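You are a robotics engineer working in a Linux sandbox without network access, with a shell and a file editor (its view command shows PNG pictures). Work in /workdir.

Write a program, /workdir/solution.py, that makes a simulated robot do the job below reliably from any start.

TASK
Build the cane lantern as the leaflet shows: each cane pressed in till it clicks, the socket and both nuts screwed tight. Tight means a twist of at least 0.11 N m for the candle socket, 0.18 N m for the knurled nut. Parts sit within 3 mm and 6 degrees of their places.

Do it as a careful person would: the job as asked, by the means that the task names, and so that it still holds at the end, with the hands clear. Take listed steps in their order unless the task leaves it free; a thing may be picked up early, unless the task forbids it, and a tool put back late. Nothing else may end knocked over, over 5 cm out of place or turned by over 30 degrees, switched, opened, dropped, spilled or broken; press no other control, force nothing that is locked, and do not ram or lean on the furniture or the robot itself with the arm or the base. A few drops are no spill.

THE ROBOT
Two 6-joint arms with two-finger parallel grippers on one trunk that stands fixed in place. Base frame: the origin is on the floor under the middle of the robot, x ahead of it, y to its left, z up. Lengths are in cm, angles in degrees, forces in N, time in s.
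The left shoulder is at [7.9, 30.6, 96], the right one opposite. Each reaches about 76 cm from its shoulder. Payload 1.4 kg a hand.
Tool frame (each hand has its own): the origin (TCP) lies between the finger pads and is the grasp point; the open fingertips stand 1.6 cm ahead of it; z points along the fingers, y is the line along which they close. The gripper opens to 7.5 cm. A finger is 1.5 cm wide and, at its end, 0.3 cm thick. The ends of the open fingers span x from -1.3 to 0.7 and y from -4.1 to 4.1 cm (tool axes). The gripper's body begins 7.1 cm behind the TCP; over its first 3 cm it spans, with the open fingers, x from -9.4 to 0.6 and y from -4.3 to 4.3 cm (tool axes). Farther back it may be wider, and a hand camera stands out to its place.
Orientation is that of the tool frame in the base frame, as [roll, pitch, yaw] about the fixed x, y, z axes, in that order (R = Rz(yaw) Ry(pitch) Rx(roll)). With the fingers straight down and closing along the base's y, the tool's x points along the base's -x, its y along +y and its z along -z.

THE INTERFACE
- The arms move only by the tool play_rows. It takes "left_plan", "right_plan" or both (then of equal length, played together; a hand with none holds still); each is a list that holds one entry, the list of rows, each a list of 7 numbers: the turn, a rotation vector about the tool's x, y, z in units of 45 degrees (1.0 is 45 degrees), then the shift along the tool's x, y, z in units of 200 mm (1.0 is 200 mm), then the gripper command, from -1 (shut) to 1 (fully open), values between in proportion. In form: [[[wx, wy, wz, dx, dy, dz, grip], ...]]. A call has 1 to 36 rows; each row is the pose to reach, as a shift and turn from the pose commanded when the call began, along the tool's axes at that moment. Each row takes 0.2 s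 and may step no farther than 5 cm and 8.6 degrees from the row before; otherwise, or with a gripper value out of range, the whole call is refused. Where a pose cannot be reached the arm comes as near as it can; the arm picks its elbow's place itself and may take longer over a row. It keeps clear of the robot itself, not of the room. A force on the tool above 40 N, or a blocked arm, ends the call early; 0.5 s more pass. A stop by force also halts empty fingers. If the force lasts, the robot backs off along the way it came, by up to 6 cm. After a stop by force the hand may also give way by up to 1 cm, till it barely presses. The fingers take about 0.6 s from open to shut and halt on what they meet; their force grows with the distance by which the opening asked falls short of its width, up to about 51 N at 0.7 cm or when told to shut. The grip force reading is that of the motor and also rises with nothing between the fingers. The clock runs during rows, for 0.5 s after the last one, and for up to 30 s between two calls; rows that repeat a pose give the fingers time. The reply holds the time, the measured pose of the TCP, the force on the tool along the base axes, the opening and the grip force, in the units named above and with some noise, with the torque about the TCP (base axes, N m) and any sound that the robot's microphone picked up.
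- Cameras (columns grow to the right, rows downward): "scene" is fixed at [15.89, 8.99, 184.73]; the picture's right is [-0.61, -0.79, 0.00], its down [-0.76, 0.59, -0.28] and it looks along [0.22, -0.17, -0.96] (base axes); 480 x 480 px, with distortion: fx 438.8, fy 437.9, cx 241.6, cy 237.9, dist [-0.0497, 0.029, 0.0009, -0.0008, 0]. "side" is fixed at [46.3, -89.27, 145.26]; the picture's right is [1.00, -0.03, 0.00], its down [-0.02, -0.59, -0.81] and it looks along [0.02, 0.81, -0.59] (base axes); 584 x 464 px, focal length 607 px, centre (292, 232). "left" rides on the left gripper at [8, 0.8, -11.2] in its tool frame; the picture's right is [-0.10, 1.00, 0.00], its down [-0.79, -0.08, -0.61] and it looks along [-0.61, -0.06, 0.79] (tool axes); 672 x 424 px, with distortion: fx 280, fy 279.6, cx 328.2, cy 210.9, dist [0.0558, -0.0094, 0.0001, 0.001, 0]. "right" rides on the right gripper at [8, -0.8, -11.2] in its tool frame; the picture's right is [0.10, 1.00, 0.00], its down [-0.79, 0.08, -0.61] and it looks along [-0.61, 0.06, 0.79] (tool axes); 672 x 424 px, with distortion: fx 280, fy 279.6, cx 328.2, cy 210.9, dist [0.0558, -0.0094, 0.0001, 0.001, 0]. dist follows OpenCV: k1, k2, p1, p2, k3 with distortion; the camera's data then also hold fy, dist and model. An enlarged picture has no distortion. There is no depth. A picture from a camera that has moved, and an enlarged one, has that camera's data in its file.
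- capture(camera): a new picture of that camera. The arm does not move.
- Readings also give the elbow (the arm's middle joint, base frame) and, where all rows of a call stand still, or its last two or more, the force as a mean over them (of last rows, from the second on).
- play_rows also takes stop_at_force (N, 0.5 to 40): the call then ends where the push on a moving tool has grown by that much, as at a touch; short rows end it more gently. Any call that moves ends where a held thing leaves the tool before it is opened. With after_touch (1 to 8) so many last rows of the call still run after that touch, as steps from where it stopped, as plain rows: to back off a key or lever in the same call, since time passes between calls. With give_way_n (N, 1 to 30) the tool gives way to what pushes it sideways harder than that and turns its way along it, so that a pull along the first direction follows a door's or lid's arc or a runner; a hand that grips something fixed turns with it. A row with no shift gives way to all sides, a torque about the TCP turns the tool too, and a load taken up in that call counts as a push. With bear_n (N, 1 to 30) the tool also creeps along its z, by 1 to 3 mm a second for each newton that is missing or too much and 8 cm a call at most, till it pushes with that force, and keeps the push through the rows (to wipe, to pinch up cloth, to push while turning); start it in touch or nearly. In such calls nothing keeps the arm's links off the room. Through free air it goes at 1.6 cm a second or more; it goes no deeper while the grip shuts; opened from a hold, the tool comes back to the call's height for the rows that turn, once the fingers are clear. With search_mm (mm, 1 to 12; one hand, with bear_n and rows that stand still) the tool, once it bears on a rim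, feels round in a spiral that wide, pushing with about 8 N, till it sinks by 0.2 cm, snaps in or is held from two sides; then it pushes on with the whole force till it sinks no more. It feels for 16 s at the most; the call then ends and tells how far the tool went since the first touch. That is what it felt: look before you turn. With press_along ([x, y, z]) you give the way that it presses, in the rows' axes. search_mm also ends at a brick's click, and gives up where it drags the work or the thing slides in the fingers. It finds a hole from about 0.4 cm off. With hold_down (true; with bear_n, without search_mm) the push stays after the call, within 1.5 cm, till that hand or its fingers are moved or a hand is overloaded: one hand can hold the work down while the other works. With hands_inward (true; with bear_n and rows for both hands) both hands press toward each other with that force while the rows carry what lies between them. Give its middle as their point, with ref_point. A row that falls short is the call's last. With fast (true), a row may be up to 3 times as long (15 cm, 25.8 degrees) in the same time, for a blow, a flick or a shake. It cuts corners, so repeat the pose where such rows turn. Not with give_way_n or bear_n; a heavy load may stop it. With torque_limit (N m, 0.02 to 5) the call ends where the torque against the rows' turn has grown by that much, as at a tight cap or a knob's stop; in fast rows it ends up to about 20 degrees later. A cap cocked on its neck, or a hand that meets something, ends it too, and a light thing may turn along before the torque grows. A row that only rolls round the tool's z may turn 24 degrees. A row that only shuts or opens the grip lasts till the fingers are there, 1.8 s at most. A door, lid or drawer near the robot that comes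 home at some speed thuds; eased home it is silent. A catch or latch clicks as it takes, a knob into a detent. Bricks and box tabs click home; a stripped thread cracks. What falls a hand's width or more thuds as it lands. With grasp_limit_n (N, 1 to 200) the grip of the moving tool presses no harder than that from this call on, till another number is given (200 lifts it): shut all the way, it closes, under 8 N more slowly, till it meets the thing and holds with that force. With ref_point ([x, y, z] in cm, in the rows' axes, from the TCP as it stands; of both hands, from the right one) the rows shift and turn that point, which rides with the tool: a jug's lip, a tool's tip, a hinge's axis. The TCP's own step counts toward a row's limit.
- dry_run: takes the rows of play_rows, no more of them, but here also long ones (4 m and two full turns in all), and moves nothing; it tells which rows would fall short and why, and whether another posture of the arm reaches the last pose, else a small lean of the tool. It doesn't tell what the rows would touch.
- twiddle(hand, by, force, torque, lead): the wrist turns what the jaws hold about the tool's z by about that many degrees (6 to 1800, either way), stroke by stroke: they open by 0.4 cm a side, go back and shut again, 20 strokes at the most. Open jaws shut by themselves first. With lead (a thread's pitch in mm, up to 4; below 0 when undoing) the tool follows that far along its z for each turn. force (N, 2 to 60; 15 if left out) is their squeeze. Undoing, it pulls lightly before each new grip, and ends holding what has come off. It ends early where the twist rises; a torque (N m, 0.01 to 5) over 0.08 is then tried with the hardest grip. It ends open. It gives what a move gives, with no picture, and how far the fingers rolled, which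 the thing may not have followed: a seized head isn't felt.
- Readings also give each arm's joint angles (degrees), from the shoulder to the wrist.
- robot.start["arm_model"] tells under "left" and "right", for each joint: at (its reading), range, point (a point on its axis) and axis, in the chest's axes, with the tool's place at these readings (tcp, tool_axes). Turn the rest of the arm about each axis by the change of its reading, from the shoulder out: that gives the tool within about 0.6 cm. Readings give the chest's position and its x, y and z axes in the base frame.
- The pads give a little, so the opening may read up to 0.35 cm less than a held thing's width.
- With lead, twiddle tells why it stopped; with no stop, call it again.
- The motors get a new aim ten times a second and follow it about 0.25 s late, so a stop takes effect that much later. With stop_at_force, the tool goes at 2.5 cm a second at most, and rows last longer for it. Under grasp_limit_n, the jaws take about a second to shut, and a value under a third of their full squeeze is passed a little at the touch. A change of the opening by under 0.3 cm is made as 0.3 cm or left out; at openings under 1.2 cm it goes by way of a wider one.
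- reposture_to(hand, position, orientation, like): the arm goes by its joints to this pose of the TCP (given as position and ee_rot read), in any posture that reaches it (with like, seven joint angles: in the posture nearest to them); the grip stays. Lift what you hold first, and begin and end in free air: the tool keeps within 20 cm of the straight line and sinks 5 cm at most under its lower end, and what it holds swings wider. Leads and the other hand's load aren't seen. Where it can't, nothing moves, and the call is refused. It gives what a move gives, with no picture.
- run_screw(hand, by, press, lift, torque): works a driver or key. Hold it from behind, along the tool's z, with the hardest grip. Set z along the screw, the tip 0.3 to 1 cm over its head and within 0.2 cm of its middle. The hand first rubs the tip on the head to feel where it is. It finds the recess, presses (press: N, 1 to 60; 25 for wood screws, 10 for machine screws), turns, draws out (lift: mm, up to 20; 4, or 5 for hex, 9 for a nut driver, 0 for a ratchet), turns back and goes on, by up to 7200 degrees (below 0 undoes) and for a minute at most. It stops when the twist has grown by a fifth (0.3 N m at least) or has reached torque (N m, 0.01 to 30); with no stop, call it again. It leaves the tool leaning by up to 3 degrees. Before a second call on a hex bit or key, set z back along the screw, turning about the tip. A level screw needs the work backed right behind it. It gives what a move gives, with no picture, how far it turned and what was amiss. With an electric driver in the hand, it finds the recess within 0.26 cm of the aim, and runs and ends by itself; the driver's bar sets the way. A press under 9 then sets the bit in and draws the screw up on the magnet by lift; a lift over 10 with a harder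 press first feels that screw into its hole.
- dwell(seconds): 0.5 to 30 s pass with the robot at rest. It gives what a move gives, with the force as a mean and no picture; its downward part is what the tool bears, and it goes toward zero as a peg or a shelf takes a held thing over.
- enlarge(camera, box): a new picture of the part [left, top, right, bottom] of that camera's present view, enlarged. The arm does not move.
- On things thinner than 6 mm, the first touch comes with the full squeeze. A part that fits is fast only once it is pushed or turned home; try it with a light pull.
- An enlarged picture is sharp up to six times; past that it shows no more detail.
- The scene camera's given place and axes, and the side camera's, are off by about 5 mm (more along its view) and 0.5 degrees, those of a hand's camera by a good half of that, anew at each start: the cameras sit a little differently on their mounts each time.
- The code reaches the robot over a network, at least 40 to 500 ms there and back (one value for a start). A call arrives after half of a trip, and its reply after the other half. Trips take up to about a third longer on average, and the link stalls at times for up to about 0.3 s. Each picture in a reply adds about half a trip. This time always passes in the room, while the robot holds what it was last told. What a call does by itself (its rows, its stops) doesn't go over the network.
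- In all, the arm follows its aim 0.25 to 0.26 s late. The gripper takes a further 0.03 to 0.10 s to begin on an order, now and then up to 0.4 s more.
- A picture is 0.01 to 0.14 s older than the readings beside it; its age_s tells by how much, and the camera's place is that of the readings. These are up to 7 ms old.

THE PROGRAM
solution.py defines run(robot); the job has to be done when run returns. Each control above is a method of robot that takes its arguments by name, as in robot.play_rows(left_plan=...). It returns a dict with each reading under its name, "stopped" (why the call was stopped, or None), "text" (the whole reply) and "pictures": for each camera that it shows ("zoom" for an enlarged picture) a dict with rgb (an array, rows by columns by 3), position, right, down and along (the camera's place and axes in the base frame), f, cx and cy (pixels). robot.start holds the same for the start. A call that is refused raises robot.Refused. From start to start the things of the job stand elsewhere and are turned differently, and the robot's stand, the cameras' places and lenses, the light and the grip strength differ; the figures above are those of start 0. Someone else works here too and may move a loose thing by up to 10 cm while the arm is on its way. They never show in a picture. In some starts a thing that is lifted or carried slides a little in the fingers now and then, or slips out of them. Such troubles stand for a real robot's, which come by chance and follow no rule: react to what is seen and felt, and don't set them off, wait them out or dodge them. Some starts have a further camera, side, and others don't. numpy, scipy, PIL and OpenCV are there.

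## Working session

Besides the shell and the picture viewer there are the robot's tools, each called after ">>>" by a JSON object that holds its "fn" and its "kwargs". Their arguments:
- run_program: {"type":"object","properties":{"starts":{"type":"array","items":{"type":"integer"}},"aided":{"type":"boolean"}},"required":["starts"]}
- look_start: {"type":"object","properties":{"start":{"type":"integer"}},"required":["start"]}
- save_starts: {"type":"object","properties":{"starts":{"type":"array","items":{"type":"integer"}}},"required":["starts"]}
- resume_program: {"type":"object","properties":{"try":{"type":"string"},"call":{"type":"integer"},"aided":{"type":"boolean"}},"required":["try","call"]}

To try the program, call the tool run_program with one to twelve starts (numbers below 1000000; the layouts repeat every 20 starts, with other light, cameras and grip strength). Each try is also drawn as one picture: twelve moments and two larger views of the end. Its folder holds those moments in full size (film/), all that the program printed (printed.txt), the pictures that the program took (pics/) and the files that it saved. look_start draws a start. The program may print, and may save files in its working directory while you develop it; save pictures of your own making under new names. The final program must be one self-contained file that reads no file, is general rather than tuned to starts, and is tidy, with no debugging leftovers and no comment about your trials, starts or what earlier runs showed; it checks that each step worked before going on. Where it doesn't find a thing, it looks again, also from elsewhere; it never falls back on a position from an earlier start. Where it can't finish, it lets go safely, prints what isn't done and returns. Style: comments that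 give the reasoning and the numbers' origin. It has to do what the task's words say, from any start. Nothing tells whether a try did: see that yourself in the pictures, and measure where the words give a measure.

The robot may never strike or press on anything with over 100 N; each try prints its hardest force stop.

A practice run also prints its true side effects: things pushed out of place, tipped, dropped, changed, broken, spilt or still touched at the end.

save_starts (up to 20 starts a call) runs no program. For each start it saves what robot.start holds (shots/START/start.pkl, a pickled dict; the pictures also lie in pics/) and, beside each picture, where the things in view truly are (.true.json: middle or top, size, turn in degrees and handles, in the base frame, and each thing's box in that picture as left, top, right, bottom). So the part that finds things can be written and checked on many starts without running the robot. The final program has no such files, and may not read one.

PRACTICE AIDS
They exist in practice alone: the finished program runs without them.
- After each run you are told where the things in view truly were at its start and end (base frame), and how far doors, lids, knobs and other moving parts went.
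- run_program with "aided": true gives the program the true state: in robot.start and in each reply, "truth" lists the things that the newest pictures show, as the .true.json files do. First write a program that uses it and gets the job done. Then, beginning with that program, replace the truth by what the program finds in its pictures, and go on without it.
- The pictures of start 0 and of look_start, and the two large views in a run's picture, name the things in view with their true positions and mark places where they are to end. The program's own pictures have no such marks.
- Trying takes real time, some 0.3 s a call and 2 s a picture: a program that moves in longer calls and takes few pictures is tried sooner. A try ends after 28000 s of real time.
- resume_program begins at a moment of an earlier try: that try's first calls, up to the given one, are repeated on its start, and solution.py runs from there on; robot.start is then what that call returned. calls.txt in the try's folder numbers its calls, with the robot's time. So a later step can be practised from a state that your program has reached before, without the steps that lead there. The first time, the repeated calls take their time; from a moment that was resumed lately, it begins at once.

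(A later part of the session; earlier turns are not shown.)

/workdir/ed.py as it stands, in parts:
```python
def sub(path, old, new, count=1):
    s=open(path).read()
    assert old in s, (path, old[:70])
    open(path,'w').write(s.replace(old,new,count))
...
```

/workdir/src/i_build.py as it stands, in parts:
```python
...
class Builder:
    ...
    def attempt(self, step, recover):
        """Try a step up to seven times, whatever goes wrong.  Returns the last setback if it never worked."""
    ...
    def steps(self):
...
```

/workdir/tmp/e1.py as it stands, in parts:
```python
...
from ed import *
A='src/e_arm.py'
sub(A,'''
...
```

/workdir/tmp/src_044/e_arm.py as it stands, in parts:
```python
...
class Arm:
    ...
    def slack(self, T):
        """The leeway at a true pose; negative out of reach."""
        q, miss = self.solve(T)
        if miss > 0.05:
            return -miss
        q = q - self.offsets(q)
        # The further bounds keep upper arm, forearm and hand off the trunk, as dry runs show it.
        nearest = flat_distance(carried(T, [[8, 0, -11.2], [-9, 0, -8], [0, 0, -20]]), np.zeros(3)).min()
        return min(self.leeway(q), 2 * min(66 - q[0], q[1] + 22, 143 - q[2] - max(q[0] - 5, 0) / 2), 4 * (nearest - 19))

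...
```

```bash
cd /workdir && cat src/i_build.py
```

```text
# ---------------------------------------------------------------- the job

THREAD_PITCH = 0.125
HALVES = (range(1, 7), range(8, 14))  # the stations on either side of the line through the posts


class Builder:
    """The leaflet's steps.  Each can be begun again after a setback."""

    def __init__(self, robot):
        self.arms = [Arm(robot, side) for side in ('right', 'left')]
        self.bench = Bench(robot, self.arms)
        self.planner, self.hands = Planner(self.bench), Hands(self.bench)
        self.fitted = {}  # the parts on the lantern, with their seats in its frame
        self.racked = {arm.side: list(range(6)) for arm in self.arms}
        self.halves = None
        self.astray = set()  # parts that may have fallen over
        self.misses = 0  # how often the fingers have closed on nothing for the present cane
        self.thread_left = {}  # how far each screwed part is reckoned to stand above its seat

    # Keeping the books

    def loose(self):
        return [name for name in LOOSE if name not in self.fitted]

    def note_fitted(self, name, seat):
        self.fitted[name] = seat
        shape = BARE_FOOT
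        for station in HOLES:
            if 'cane %d' % station not in self.fitted:
                shape += FOOT_HOLE.at(STATIONS[station])
        for part, place in self.fitted.items():
            added = SHAPES[kind_of(part)].at(place)
            shape += added.as_screen() if kind_of(part) in ('socket', 'candle', 'glass', 'nut') else added
        self.bench.shapes['foot'] = shape

    def seat_of(self, name, station=None):
        return FITTINGS[kind_of(name)].seat * UP + (0 if station is None else STATIONS[station])

    def on_lantern(self, seat):
        return levelled(self.bench.poses['foot'], self.bench.table) @ frame(seat)

    # Making room

    def strain(self, places, yaw):
        """How hard the arms would have to stretch for a lantern at each of these places.

        With the fingers nearly upright they reach about 46 cm for screwing and 50 cm for pressing; within 36 cm
        of the trunk they have little room.
        """
        stations = places[:, None] + carried(upright(0, yaw), STATIONS)
        right, left = (flat_distance(stations, arm.shoulder) for arm in self.arms)
        centre = np.min([flat_distance(places, arm.shoulder) for arm in self.arms], 0)
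        posts = np.minimum(right, left)[:, list(POSTS)].max(1)
        canes = np.min([np.maximum(right[:, a].max(1), left[:, b].max(1)) for a, b in (HALVES, HALVES[::-1])], 0)
        cramped = 36 - flat_distance(places, np.zeros(3))
        return sum((excess.clip(0) / 3.5) ** 2 for excess in (centre - 45, posts - 46, canes - 50, cramped))

    def in_the_way(self, places):
        """For each loose part, whether it stands too near a lantern at each of these places."""
        return {name: flat_distance(places, self.bench.poses[name][:3, 3]) < PLATE_RADIUS + SHAPES[kind_of(name)].radius + 2
                for name in self.loose()}

    def place_foot(self):
        """Stand the foot where both arms can work on it, clearing as few things away as may be."""
        bench = self.bench
        bench.look_out('foot')
        start = levelled(bench.poses['foot'], bench.table)
        places = self.planner.free_places(PLATE_RADIUS, ['foot'] + self.loose(), 5)
        crowd = sum(self.in_the_way(places).values())
        sites = [(cost, upright(place, yaw)) for yaw in range(0, 180, 15)
                 for cost, place in zip(self.strain(places, yaw) + 1.2 * crowd + 0.8, places) if cost < 8]
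        sites.sort(key=lambda site: site[0])
        staying = self.strain(start[None, :3, 3], bearing(start[:3, 0]))[0]
        for cost, site in sites[:60]:
            if cost > staying:
                return
            blockers = [name for name, near in self.in_the_way(site[:3, 3]).items() if near]
            with bench.leaving_out(blockers):
                if not self.plan_foot(site):
                    continue
            if not all(self.shift(name, site) for name in blockers):
                continue
            bench.look_out('foot')
            plan = self.plan_foot(site)
            if plan:
                self.take('foot', plan)
                return self.hands.set_down(plan.arm, plan.put, site)
        raise Setback('there is no place for the foot')

    def plan_foot(self, site):
        return self.planner.plan('foot', levelled(self.bench.poses['foot'], self.bench.table), site)

    def shift(self, name, site, taker=None):
        """Move a loose part to a free place clear of the lantern's site, and handy for the arm that is to take it.
        False if there is no way."""
        self.bench.look_out(name)
        seen = levelled(self.bench.poses[name], self.bench.table)
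        inward = toward(bearing(self.bench.nearest_arm(seen[:3, 3]).shoulder - seen[:3, 3]))
        for nearer in (0, 0.6, 1.2):  # at full stretch, a thing may prove that much nearer than it looks from afar
            start = self.bench.poses[name] = frame(seen[:3, 3] + nearer * inward, seen[:3, :3])
            ideal, options = self.planner.plan(name, None, start, LEANS), []
            for place in self.parking_places(name, start, site, taker) if ideal else ():
                plan = self.planner.plan(name, start, place, LEANS, [ideal.arm])
                options += [(plan, place)] if plan else []
                if plan and plan.cost < ideal.cost + 1.5:
                    break
            if options:
                plan, place = min(options, key=lambda option: option[0].cost)
                self.take(name, plan)
                self.hands.set_down(plan.arm, plan.put, place)
                return True
        return False

    def parking_places(self, name, start, site, taker):
        radius = SHAPES[kind_of(name)].radius
        places = self.planner.free_places(radius, [name], 3)
        places = places[flat_distance(places, site[:3, 3]) > PLATE_RADIUS + radius + 4]
        barrels = np.vstack([self.bench.barrels([name]), [*site[:2, 3], PLATE_RADIUS, 0, 0]])
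        gap = (flat_distance(places[:, None], barrels[:, :3]) - barrels[:, 2]).min(1) - radius
        mover = self.bench.nearest_arm(start[:3, 3])
        far = flat_distance(start[:3, 3], mover.shoulder)
        handy = max(40, far - 24)  # a hand that leans far forward cannot come close
        cost = (np.abs(flat_distance(places, mover.shoulder) - handy) - 5).clip(0) / 3 + (7 - gap).clip(0) / 2
        cost += flat_distance(places, start[:3, 3]) / 20 + (31 - flat_distance(places, np.zeros(3))).clip(0)
        passed_on = cost + (flat_distance(places, (taker or mover).shoulder) - 43).clip(0) / 2
        return [frame(place, start[:3, :3]) for each in (passed_on, cost) for place in places[np.argsort(each)[:24:2]]]

    # Taking a part and fitting it

    def take(self, name, plan):
        bench = self.bench
        self.hands.approach(plan.arm, name, name, plan.take)
        self.hands.close_on(plan.arm, bench.poses[name])
        del bench.poses[name]
        self.hands.lift(plan.arm, bench.shapes[name], 2.5)
        self.hands.draw_in(plan.arm)

    def fetch(self, name, seat):
        """Take a loose part in a hold that suits its seat.  If that is much more awkward than the seat itself
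        demands, the part is first moved to a better place, by the other arm if need be."""
        bench, planner, worth = self.bench, self.planner, 100 if FITTINGS[kind_of(name)].twist else 0
        for patience in (1.3, 1.7, np.inf) if worth else (2.2, 2.6, np.inf):
            bench.look_out(name)
            start, end = levelled(bench.poses[name], bench.table), self.on_lantern(seat)
            ideals = [ideal for arm in self.arms if (ideal := planner.plan(name, None, end, arms=[arm], worth=worth))]
            if not ideals:
                break
            ideal = min(ideals, key=lambda plan: plan.cost + (plan.arm is not bench.nearest_arm(start[:3, 3])))
            plan = planner.plan(name, start, end, worth=worth)
            if plan and plan.cost < ideal.cost + patience:
                self.take(name, plan)
                return plan
            if patience < np.inf:
                self.shift(name, bench.poses['foot'], ideal.arm)
        raise Setback('the %s cannot be brought to its place' % name)

    def hover_over(self, name, seat):
        """The height over its seat at which a part clears all that stands under it."""
        radius, lantern = SHAPES[kind_of(name)].radius, self.bench.shapes['foot']
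        tops = [b[4] for b in lantern.barrels + lantern.screens if flat_distance(seat, b[:3]) < radius + b[2]]
        return max(FITTINGS[kind_of(name)].mouth, max(tops) - seat[2]) + 1.5

    def fit(self, name, station=None):
        """Put a part in its place.  One that is screwed gets its first turn before it is let go."""
        seat, fitting, hands = self.seat_of(name, station), FITTINGS[kind_of(name)], self.hands
        plan = self.fetch(name, seat)
        arm = plan.arm
        goal = hands.lower_into(arm, 'foot', plan.put, seat, fitting, self.hover_over(name, seat))
        resting = raised(goal, hands.height_over(arm, goal))
        self.note_placed(arm, seat)
        if fitting.twist:
            self.thread_left[name] = fitting.rest - THREAD_PITCH * plan.angle / 360
            hands.screw(arm, resting, plan.angle, 67.5, [0.05])
            resting = arm.pose
        arm.steer(resting, learn=False)
        hands.let_go(arm)

    def note_placed(self, arm, seat):
        if not self.hands.has_hold(arm):
            raise Lost(arm.name)
        self.note_fitted(arm.name, seat)

    def fit_nut(self, name):
        """Nuts and posts are paired from right to left, so that neither nut has to cross over."""
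        taken = [seat[0] for part, seat in self.fitted.items() if kind_of(part) == 'nut']
        posts = sorted((k for k in POSTS if STATIONS[k, 0] not in taken), key=lambda k: self.on_lantern(STATIONS[k])[1, 3])
        nuts = sorted((part for part in self.loose() if kind_of(part) == 'nut'), key=lambda part: self.bench.poses[part][1, 3])
        self.fit(name, posts[nuts.index(name)])

    def fit_cane(self, side):
        """Press the nearest cane of an arm's rack into the farthest free hole of its half, so that none of
        them stands in the camera's way."""
        bench, hands, rack = self.bench, self.hands, side + ' rack'
        arm = next(arm for arm in self.arms if arm.side == side)
        self.halves = self.halves or self.share_out_holes()
        free = [k for k in self.halves[side] if 'cane %d' % k not in self.fitted]
        station = max(free, key=lambda k: flat_distance(self.on_lantern(STATIONS[k])[:3, 3], arm.shoulder))
        name, seat, rest = 'cane %d' % station, self.seat_of('cane', station), self.racked[side][1:]
        dropped = name in bench.poses
        if dropped:
            plan = self.fetch(name, seat)
        elif self.misses % 2:  # a dropped cane that is neither on the table nor back in its rack may be in its hole
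            plan = self.draw(arm, name, 'foot', seat, seat)
        else:
            plan = self.draw(arm, name, rack, RACK_PLACES[self.racked[side][0]], seat)
        bench.shapes[rack] = rack_with(rest)
        goal = hands.lower_into(plan.arm, 'foot', plan.put, seat, FITTINGS['cane'], self.hover_over(name, seat))
        if not hands.snap_in(plan.arm, goal):
            if dropped:
                self.lay_down(plan.arm)
            raise Setback('a cane did not click')
        self.note_placed(plan.arm, seat)
        self.racked[side], self.misses = rest, 0
        hands.let_go(plan.arm)

    def draw(self, arm, name, marker, place, seat):
        """Pull a cane out of a hole, in a hold that suits its seat."""
        bench = self.bench
        plan = self.planner.plan(name, levelled(bench.poses[marker], bench.table) @ frame(place), self.on_lantern(seat), arms=[arm])
        if not plan:
            raise Setback('a cane is out of reach')
        self.hands.approach(arm, name, marker, plan.take)
        self.hands.close_on(arm, bench.poses[marker] @ frame(place))
        self.hands.lift(arm, CANE, RACK_TOP + 1)
        return plan

    def share_out_holes(self):
        def stretch(halves):
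            return max(flat_distance(carried(self.bench.poses['foot'], STATIONS[half]), arm.shoulder).max()
                       for arm, half in zip(self.arms, halves))
        return dict(zip(('right', 'left'), min((HALVES, HALVES[::-1]), key=stretch)))

    def tighten(self, name):
        """Screw a part down stroke by stroke.  Pressing on it keeps the foot from turning along."""
        bench, hands, seat = self.bench, self.hands, self.fitted[name]
        grasp, fitting = grasp_of(name), FITTINGS[kind_of(name)]
        plan = self.planner.plan(name, None, self.on_lantern(seat), worth=150)
        if not plan:
            raise Setback('the %s is out of reach' % name)
        arm, angle = plan.arm, plan.angle
        hand = raised(plan.put, 0.2)  # pressing sinks the fingertips that much, and rubbing on the ring would pass for twist
        hold = inv(self.on_lantern(seat)) @ hand @ frame([0, -arm.middle, 0])
        hands.approach(arm, name, 'foot', raised(hand, self.thread_left[name]))
        idle, down = [0.05], False
        for _ in range(int(3500 / angle)):
            arm.grip(0, 200 if down else 30)
            if not hands.has_hold(arm):
                raise Setback('the fingers missed the %s' % name)
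            start = bench.poses['foot'] @ frame(seat) @ hold
            start = raised(start, hands.height_over(arm, start))
            if down:
                # The readings scatter by 0.04 N m, so the twist is taken well past the one asked.
                down, twist = False, hands.pull_tight(arm, start, np.median(idle) + 1.3 * fitting.twist + 0.1)
                if twist - np.median(idle) > fitting.twist + 0.06:
                    arm.steer(arm.pose, learn=False)
                    return hands.let_go(arm)
            else:
                down = hands.screw(arm, start, angle, 67.5 if self.thread_left[name] > 0.2 else 22.5, idle)
            turned = wrapped(heading_of(start) - heading_of(arm.pose))
            self.thread_left[name] = max(0.0, self.thread_left[name] - THREAD_PITCH * turned / 360)
            arm.steer(arm.pose, learn=False)
            arm.grip(grasp.opening)
            bench.spot(arm, 'foot', 1.5)
            start = raised(bench.poses['foot'] @ frame(seat) @ hold, self.thread_left[name])
            hands.turn(arm, raised(start, 0.5), wrapped(heading_of(start) - heading_of(arm.pose)), 0)
            arm.settle(start, 0.2, 0.25)
        raise Setback('the %s does not get tight' % name)

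    # Setbacks

    def put_back(self, arm):
        """Return the load to where it was taken."""
        (hand, pose), rack, places = arm.origin, arm.side + ' rack', RACK_PLACES[self.racked[arm.side][:1]]
        if np.any(flat_distance(carried(self.bench.poses[rack], places), pose[:3, 3]) < 1):
            arm.steer(self.hands.lower_into(arm, rack, hand, places[0], INTO_RACK, INTO_RACK.mouth + 1.5), learn=False)
            self.hands.let_go(arm)
        else:
            self.hands.set_down(arm, hand, levelled(pose, self.bench.table))

    def empty_hands(self):
        for arm in self.arms:
            if arm.load and arm.name not in self.fitted:
                arm.grip(arm.opening)
                if self.hands.has_hold(arm):
                    self.put_back(arm)
                else:
                    self.note_astray(arm.name)
            if arm.name:
                self.hands.let_go(arm)

    def note_astray(self, name):
        if FALLEN + kind_of(name) in SHAPES:
            self.astray.add(name)

    def stand_up(self, name):
        """Take a fallen part with the fingers leaning forward by 45 degrees, and lean them back as far."""
        bench, planner, fallen = self.bench, self.planner, FALLEN + name
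        if not self.lies_handy(fallen, levelled(bench.poses[fallen], bench.table)):
            self.lay_out(fallen)
        start = levelled(bench.poses[fallen], bench.table)
        plan = planner.plan(fallen, None, start, [45])
        if not plan:
            raise Setback('the %s cannot be picked up' % fallen)
        arm, (shape, laid) = plan.arm, bench.shapes[fallen].laid
        hold = inv(laid) @ planner.holds(fallen, 45)[0]
        for place in self.parking_places(name, start, bench.poses['foot'], arm):
            cost, hand, _ = planner.best_way(arm, name, place, hold, rise_over(name))
            if cost < 4:
                self.take(fallen, plan._replace(take=plan.put))
                arm.move(*arm.way_up(arm.pose, 5), speed=6)
                arm.held = max((arm.held @ upright(0, yaw) @ laid for yaw in (0, 180)), key=lambda T: T[2, 3])
                arm.name, arm.load, arm.origin = name, shape, (hand, place)
                return self.hands.set_down(arm, hand, place)
        raise Setback('there is no place to stand the %s' % name)

    def lay_down(self, arm):
        """A cane's ends look alike, but only one clicks.  Let go at a slant, with the lower end toward the arm, it
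        comes to lie so that stand_up turns it over."""
        name, grip = arm.name, inv(arm.held)
        hold = frame(R=rot([0, 45, 0])) @ upright(0, -heading_of(grip)) @ grip
        for place in self.parking_places(name, arm.origin[1], self.bench.poses['foot'], arm):
            cost, hand, _ = self.planner.best_way(arm, name, place, hold, rise_over(name))
            if cost < 4:
                self.bench.travel(arm, raised(hand, 2))
                self.hands.feel_down(arm, hand, 2, -0.5)
                self.note_astray(name)
                return self.hands.let_go(arm)

    def lies_handy(self, fallen, pose):
        plan = self.planner.plan(fallen, None, pose, [45])
        return plan and plan.cost < lean_cost(45) + 1.5

    def lay_out(self, fallen):
        """Move a fallen part to where a leaning hand can get at it."""
        bench, planner = self.bench, self.planner
        start = levelled(bench.poses[fallen], bench.table)
        places = planner.free_places(bench.shapes[fallen].radius, [fallen], 3)
        for place in places[np.argsort(flat_distance(places, start[:3, 3]))][::8]:
            for end in (upright(place, bearing(place - arm.shoulder)) for arm in self.arms):
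                plan = self.lies_handy(fallen, end) and planner.plan(fallen, start, end)
                if plan:
                    self.take(fallen, plan)
                    self.hands.set_down(plan.arm, plan.put, end)
                    return bench.look_out(fallen)

    def recover(self, setback):
        """Get both hands empty and clear, and find again whatever is not where it was."""
        bench, lost = self.bench, setback.name if isinstance(setback, Lost) else 'nothing'
        self.empty_hands()
        self.note_astray(lost)
        self.misses += kind_of(lost) == 'cane' and lost not in bench.poses
        for side, places in self.racked.items():
            bench.shapes[side + ' rack'] = rack_with(places)
        for name in list(self.astray):
            if bench.seek(name) == FALLEN + name:
                self.stand_up(name)
            self.astray.remove(name)
        large = [name for name in LARGE if name == lost or name not in bench.poses]
        if large or (lost in LOOSE and lost != 'glass') or any(name not in bench.poses for name in self.loose()):
            bench.survey(large + self.loose())
        if self.fitted or 'foot' in large:
            bench.look_out('foot')

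    def attempt(self, step, recover):
        """Try a step up to seven times, whatever goes wrong.  Returns the last setback if it never worked."""
        setback = None
        for count in range(7):
            self.planner.caution = count
            try:
                if setback:
                    recover(setback)
                step()
                return None
            except Exception as trouble:
                setback = trouble
        return setback

    def prepare(self):
        self.bench.poses.clear()
        self.bench.survey(LARGE + LOOSE)
        self.bench.calibrate()

    def withdraw(self):
        self.empty_hands()
        for arm in self.arms:
            self.bench.park(arm)

    def steps(self):
        return [('finding the parts', self.prepare), ('standing the foot ready', self.place_foot),
                ('starting the socket', partial(self.fit, 'socket')),
                ('tightening the socket', partial(self.tighten, 'socket')),
                ('the candle', partial(self.fit, 'candle')), ('the glass', partial(self.fit, 'glass')),
                *[('cane %d' % (k + 1), partial(self.fit_cane, 'right' if k < 6 else 'left')) for k in range(12)],
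                ('the ring', partial(self.fit, 'ring')),
                ('starting nut 1', partial(self.fit_nut, 'nut 1')), ('tightening nut 1', partial(self.tighten, 'nut 1')),
                ('starting nut 2', partial(self.fit_nut, 'nut 2')), ('tightening nut 2', partial(self.tighten, 'nut 2'))]


def run(robot):
    builder = Builder(robot)
    steps = builder.steps()
    while steps and not (setback := builder.attempt(steps[0][1], builder.recover)):
        steps.pop(0)
    if builder.attempt(builder.withdraw, lambda _: None):
        print('The hands could not be drawn clear.')
    if steps:
        print('Stopped because %s.  Not done: %s.' % (setback, ', '.join(what for what, _ in steps)))
    else:
        print('The lantern is built.')
```

```bash
cd /workdir && cat x11.py && cat dev_hooks.py && cat sb.sh
```

```text
@dev_run
def run(robot):
    drive(robot,Builder(robot))

# ======================================================= DEV HOOKS
import pickle,base64,time,sys,traceback
np.set_printoptions(precision=2,suppress=True,linewidth=200)
class D: n=0;pic=0;plays=[];t=0;truth=None;ck=0;save=True
def log(*a):
    with open('log.txt','a') as f: print('[%d %.0fs]'%(D.n,D.t),*a,file=f)
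def fm(T): return '%s yaw %.1f tilt %.1f'%(T[:3,3],bearing(T[:3,0]),tilt_of(T))
class Spy:
    def __init__(s,r): s.r=r;s.start=r.start;s.Refused=r.Refused
    def __getattr__(s,k):
        def call(**kw):
            rep=getattr(s.r,k)(**kw);D.n+=1;D.t=rep.get('time',D.t);D.truth=rep.get('truth',D.truth)
            extra={a:b for a,b in rep.items() if not a.startswith(('left_','right_','chest')) and a not in('time','text','pictures','truth') and b is not None and 'joints allow' not in a and k not in('enlarge','capture')}
            if extra: log('  ',k,extra)
            return rep
        return call
def overlay(fit):
    im=fit.view.rgb[...,::-1].copy()
    for c in fit.view.gripper:
        p=fit.view.project(c);cv2.polylines(im,[np.int32(p[ConvexHull(p).vertices])],True,(255,128,0),1)
    if hasattr(fit,'on_edge'):
      for p,o in zip(fit.pixels,fit.on_edge): cv2.circle(im,tuple(np.int32(p*16)),12,(0,255,0) if o else (0,0,255),-1,cv2.LINE_AA,4)
    return im
_fi=Fit.__init__
def _fit(s,view,shape,*a,**k):
    _fi(s,view,shape,*a,**k);D.pic+=1;nm='f%04d_%d.jpg'%(D.n,D.pic)
    log('   fit',nm,'r%.1f'%shape.radius,'sup %.2f n %d'%(s.support,s.count),'step',s.step)
    if D.save: cv2.imwrite(nm,overlay(s),[cv2.IMWRITE_JPEG_QUALITY,80])
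Fit.__init__=_fit
_pl=Arm.play
def _play(s,commands,*a,**k):
    q0=s.q.copy();r=_pl(s,commands,*a,**k)
    D.plays.append((s.side,D.n,q0,[s.solve(c)[0] for c in commands[-4:]],s.solve(s.read)[0],s.q.copy(),k));return r
Arm.play=_play
def shot(robot,cam,pts,name):
    v=View(robot.start0['pictures'][cam]) if hasattr(robot,'start0') and 0 else D.cams.get(cam)
    if v is None: return
    p=robot.enlarge(camera=cam,box=v.box_round(pts))['pictures']['zoom'];cv2.imwrite('s%04d_%s.jpg'%(D.n,name),p['rgb'][...,::-1])
def checkpoint(obj,name):
    import io
    class P(pickle.Pickler):
        def persistent_id(s,o): return 'robot' if isinstance(o,Spy) else None
        def reducer_override(s,o):
            if type(o).__name__ in CLS and not isinstance(o,type): return (dict,(),None,None,iter([('__cls',type(o).__name__),('__d',{k:v for k,v in o.__dict__.items() if k not in('_tones','warm','green','light')})]))
            return NotImplemented
    b=io.BytesIO();P(b).dump((obj,D.n,D.cams));import zlib;open('ck_%s.pkl'%name,'wb').write(zlib.compress(b.getvalue(),1));log('CHECKPOINT',name,'call',D.n)
CLS=('Bench','Arm','Shape','View','TopView','Builder','Grasp','Hold','Calibration','Hands','Planner')
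def restore(robot,path):
    import io,zlib
    class U(pickle.Unpickler):
        def persistent_load(s,i): return robot
    memo={}
    def fix(o):
        if id(o) in memo: return memo[id(o)]
        if isinstance(o,dict) and '__cls' in o:
            c=globals()[o['__cls']];n=c.__new__(c);memo[id(o)]=n;n.__dict__.update({k:fix(v) for k,v in o['__d'].items()})
            if c is View:n._tones=None
            if c is Shape: n.__dict__.setdefault('block',None);n.__dict__.setdefault('laid',None)
            return n
        if isinstance(o,dict): return {k:fix(v) for k,v in o.items()}
        if isinstance(o,(list,tuple)): return type(o)(fix(v) for v in o)
        return o
    raw=U(io.BytesIO(zlib.decompress(open(path,'rb').read()))).load();obj,D.n,D.cams=fix(raw);return obj
def dev_run(body):
    def run(robot):
        spy=Spy(robot);D.cams={c:View(p) for c,p in robot.start.get('pictures',{}).items() if c in('scene','side')};D.truth=robot.start.get('truth')
        try: body(spy)
        except Exception: log(traceback.format_exc())
        pickle.dump(D.plays,open('plays.pkl','wb'))
    return run
def tr(name):
    for t in D.truth or []:
        if t['name']==name: return {k:v for k,v in t.items() if k not in('name','box','size','foot_top_z')}
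def sync(h,robot,n):
    D.n=n
    for a in h.arms: a.take_readings(robot.start);a.command=a.read.copy();a.opening=a.width;a.load=None
def ty(n): return (tr(n) or {}).get('yaw')

def _wrap(cls,name,before=None,after=None):
    f=getattr(cls,name);static=isinstance(cls.__dict__[name],staticmethod)
    def g(*a,**k):
        if before: log(name+'>',*before(*a,**k))
        r=f(*a,**k)
        if after: log('  '+name,*after(r,*a,**k))
        return r
    setattr(cls,name,staticmethod(g) if static else g)
TN={'foot':'lantern foot','ring':'lantern ring','socket':'candle socket','candle':'short candle','glass':'lantern glass','cane':'lantern cane','nut':'knurled nut'}
def tnear(name,p):
    c=[t for t in D.truth or [] if t['name']==TN.get(kind_of(name).replace(FALLEN,''),name)]
    if not c: return ''
    t=min(c,key=lambda t:flat_distance(t['centre'],p));return 'TRUE %s z%s yaw %s tilt %s'%(t['centre'][:2],t['foot_top_z'],t['yaw'],t['tilt'])
def _miss(arm,goal): return gap_to(goal@arm.tip,arm.pose@arm.tip)
_wrap(Arm,'steer',after=lambda r,s,goal,**k:('z %.2f'%(goal@s.tip)[2,3],'miss',_miss(s,goal)))
_wrap(Arm,'press',after=lambda r,s,goal,F:(F,'z %.2f'%(goal@s.tip)[2,3],'miss',_miss(s,goal),'F',s.reply[s.side+'_contact_force']))
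_wrap(Arm,'grip',after=lambda r,s,*a:(a,'width',s.width))
_wrap(Bench,'spot',after=lambda r,s,arm,name,*a:(name,fm(s.poses[name]),tnear(name,s.poses[name][:3,3])))
_wrap(Hands,'look_in_hand',after=lambda r,s,arm,*a:(arm.name,'sup %.2f'%r,fm(arm.pose@arm.held),'pinch',s.pinch_in_hand(arm),'mid %.2f'%arm.middle,tnear(arm.name,arm.pose[:3,3])))
_wrap(Hands,'approach',before=lambda s,arm,name,marker,hand:(arm.side,name,hand[:3,3],'heading %.0f lean %.0f'%(heading_of(hand),180-tilt_of(hand))))
_wrap(Hands,'lower_into',before=lambda s,arm,marker,hand,*a:(arm.side,arm.name,hand[:3,3],'heading %.0f lean %.0f'%(heading_of(hand),180-tilt_of(hand))),after=lambda r,s,arm,*a:('height %.2f'%s.height_over(arm,r),))
_wrap(Hands,'turn',after=lambda r,arm,hand,a,b,**k:('z %.2f'%carried(arm.pose,PINCH)[2],'%.0f-%.0f'%(a,b),k.get('press',''),'lag %.1f'%wrapped(heading_of(arm.pose)-heading_of(hand)+b),'off',carried(arm.pose,PINCH)-carried(hand,PINCH),'M %.2f'%arm.twist))
def drive(robot,B,first=0,last=99):
    for i,(what,step) in enumerate(B.steps()):
        if first<=i<=last:
            log('=== STEP',i,what);D.save=i>0;r=B.attempt(step,B.recover)
            if r: log('GAVE UP',i,what,r);print('GAVE UP',i,what,r);B.attempt(B.withdraw,lambda _:None);return
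            checkpoint(B,'%02d'%i)
    B.withdraw()
    log('ALL DONE');print('ALL DONE')
def resume(robot,run,step):
    B=restore(robot,glob.glob('/workdir/runs/%s*/ck_%02d.pkl'%(run,step))[0])
    B.__dict__.setdefault('astray',set());B.__dict__.setdefault('misses',0)
    for s in B.racked: B.bench.shapes[s+' rack']=rack_with(B.racked[s])
    for n in LOOSE: B.bench.shapes[n]=SHAPES[kind_of(n)]
    for n,s in list(B.fitted.items()): B.note_fitted(n,s)
    return B
import glob

def peek(arm,name):
    p=carried(arm.pose,PINCH);arm.look(p+np.array([[.3,.3,.3],[-.3,-.3,-.3],[.3,-.3,0],[-.3,.3,0]])*2)
    f=tr('lantern foot') or {};post=''
    if f: post=np.array(f['centre'][:2])+6.2*toward(np.array([0,180])+f['yaw'])[:,:2]
    log('   PEEK',tnear(name,p),'posts',str(post).replace('\n',''),'est',(arm.pose@arm.held)[:3,3] if arm.held is not None else '')

def things():
    return '; '.join('%s %s z%s y%s t%s'%(t['name'].split()[-1],t['centre'][:2],t['foot_top_z'][0],t['yaw'],t['tilt']) for t in D.truth or [] if 'cane' not in t['name'] or t['tilt']>5 or abs(t['foot_top_z'][0]-74.6)>.3)
_wrap(Builder,'recover',before=lambda s,e:('SETBACK',repr(e),[(a.side,a.name,a.width,a.reply['stopped']) for a in s.arms],''.join(l.split(', in ')[1].split()[0]+'>' for l in traceback.format_tb(e.__traceback__) if ', in g' not in l)))
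_wrap(Bench,'scene_views',after=lambda r,s:())
_rd=Bench.read_off
def _read_off(s,views,names,error,others=()):
    if s.top_view is not None and D.truth: s.robot.capture(camera='scene');log('  TRUTH',things())
    r=_rd(s,views,names,error,others);log('  found',{k:(round(float(T[0,3]),1),round(float(T[1,3]),1)) for k,T in r[1].items()});return r
Bench.read_off=_read_off
_wrap(Calibration,'discord',after=lambda r,s:('%.1f'%r,len(s.sightings)))
_wrap(Hands,'sink',after=lambda r,s,arm,*a:(arm.name,'%.2f'%r))
_sm=Hands.sound_mouth
def _sound(s,arm,*a):
    h=arm.held.copy();_sm(s,arm,*a);log('  sounded',arm.name,(arm.held-h)[:3,3])
Hands.sound_mouth=_sound
_lg=Hands.let_go
def _let_go(s,arm):
    name=arm.name;_lg(s,arm);b=s.bench
    if 'foot' in b.poses and flat_distance(arm.pose[:3,3],b.poses['foot'][:3,3])<9 and name!='foot':
        v=arm.look(carried(b.poses['foot'],FOOT.hull(1)));t=[x for x in D.truth or [] if flat_distance(x['centre'],arm.pose[:3,3])<12]
        pickle.dump((name,cv2.imencode('.jpg',v.rgb,[1,95])[1],v.pose,v.f,v.centre,v.gripper,b.poses['foot'],t),open('after_%04d.pkl'%D.n,'wb'));log('  after',name,tnear(name,carried(arm.pose,PINCH)),tnear('foot',arm.pose[:3,3]))
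Hands.let_go=_let_go

_wrap(Bench,'seek',after=lambda r,s,name:(name,'->',r))
_wrap(Bench,'stand_off',after=lambda r,s,arm,near,m:('shift',(r-near)[:3,3],'low %.1f'%(carried(r,arm.bulk())[:,2].min()-s.table)))
_wrap(Builder,'stand_up',before=lambda s,n:(n,),after=lambda r,s,n:(n,fm(s.bench.poses[n])))
_wrap(Builder,'lay_out',before=lambda s,n:(n,))
_mv=Arm.move
def _move(s,*g,**k):
    if s.load is not None and len(g)>1: log('   carry',s.name,'top %.1f'%(max(carried(T,s.bulk())[:,2].min() for T in g)-74),'to',g[-1][:2,3])
    return _mv(s,*g,**k)
Arm.move=_move
_wrap(Builder,'lay_down',before=lambda s,a:(a.name,),after=lambda r,s,a:(a.name,a.pose[:3,3],a.reply.get('heard')))
for d in runs/$1_start*; do echo "== ${d##*start} $(grep -cE ' sink ' $d/log.txt) sinks"; grep -E "SETBACK|GAVE|Error|thud|crack|out of reach" $d/log.txt | sed "s/recover> SETBACK//;s/attempt><lambda>>//;s/\[('right.*\] //" | cut -c1-170 | head -${2:-5}; done
```

```bash
cd /workdir && cat ed.py && python3 - <<'E'
from ed import *
sub('src/i_build.py','''    def attempt(self, step, recover):
        """Try a step up to seven times, whatever goes wrong.  Returns the last setback if it never worked."""''','''    def attempt(self, what, step, recover):
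        """Try a step up to seven times, whatever goes wrong.  Returns the last setback if it never worked."""''')
sub('src/i_build.py','''                setback = trouble
        return setback''','''                setback = trouble
                print('Setback at %s: %s.' % (what, trouble))
        return setback''')
sub('src/i_build.py','builder.attempt(steps[0][1], builder.recover)','builder.attempt(*steps[0], builder.recover)')
sub('src/i_build.py',"builder.attempt(builder.withdraw, lambda _: None)","builder.attempt('drawing the hands clear', builder.withdraw, lambda _: None)")
sub('dev_hooks.py',"r=B.attempt(step,B.recover)","r=B.attempt(what,step,B.recover)")
sub('dev_hooks.py',"B.attempt(B.withdraw,lambda _:None)","B.attempt('withdraw',B.withdraw,lambda _:None)")
sub('src/e_arm.py',"# The further bounds keep upper arm, forearm and hand off the trunk, as dry runs show it.","# The further bounds keep upper arm, forearm and hand off the trunk; they lie inside what dry_run accepts.")
E
bash mk.sh x11.py; rm -rf tmp/src_048; cp -r src tmp/src_048; df -h /workdir | tail -1
```

```text
def sub(path, old, new, count=1):
    s=open(path).read()
    assert old in s, (path, old[:70])
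    open(path,'w').write(s.replace(old,new,count))
def between(path, a, b, new):
    s=open(path).read(); i=s.index(a); j=s.index(b,i) if b else len(s)
    open(path,'w').write(s[:i]+new+s[j:])
2260 solution.py
/dev/vda        252G   11G   71G  13% /
```

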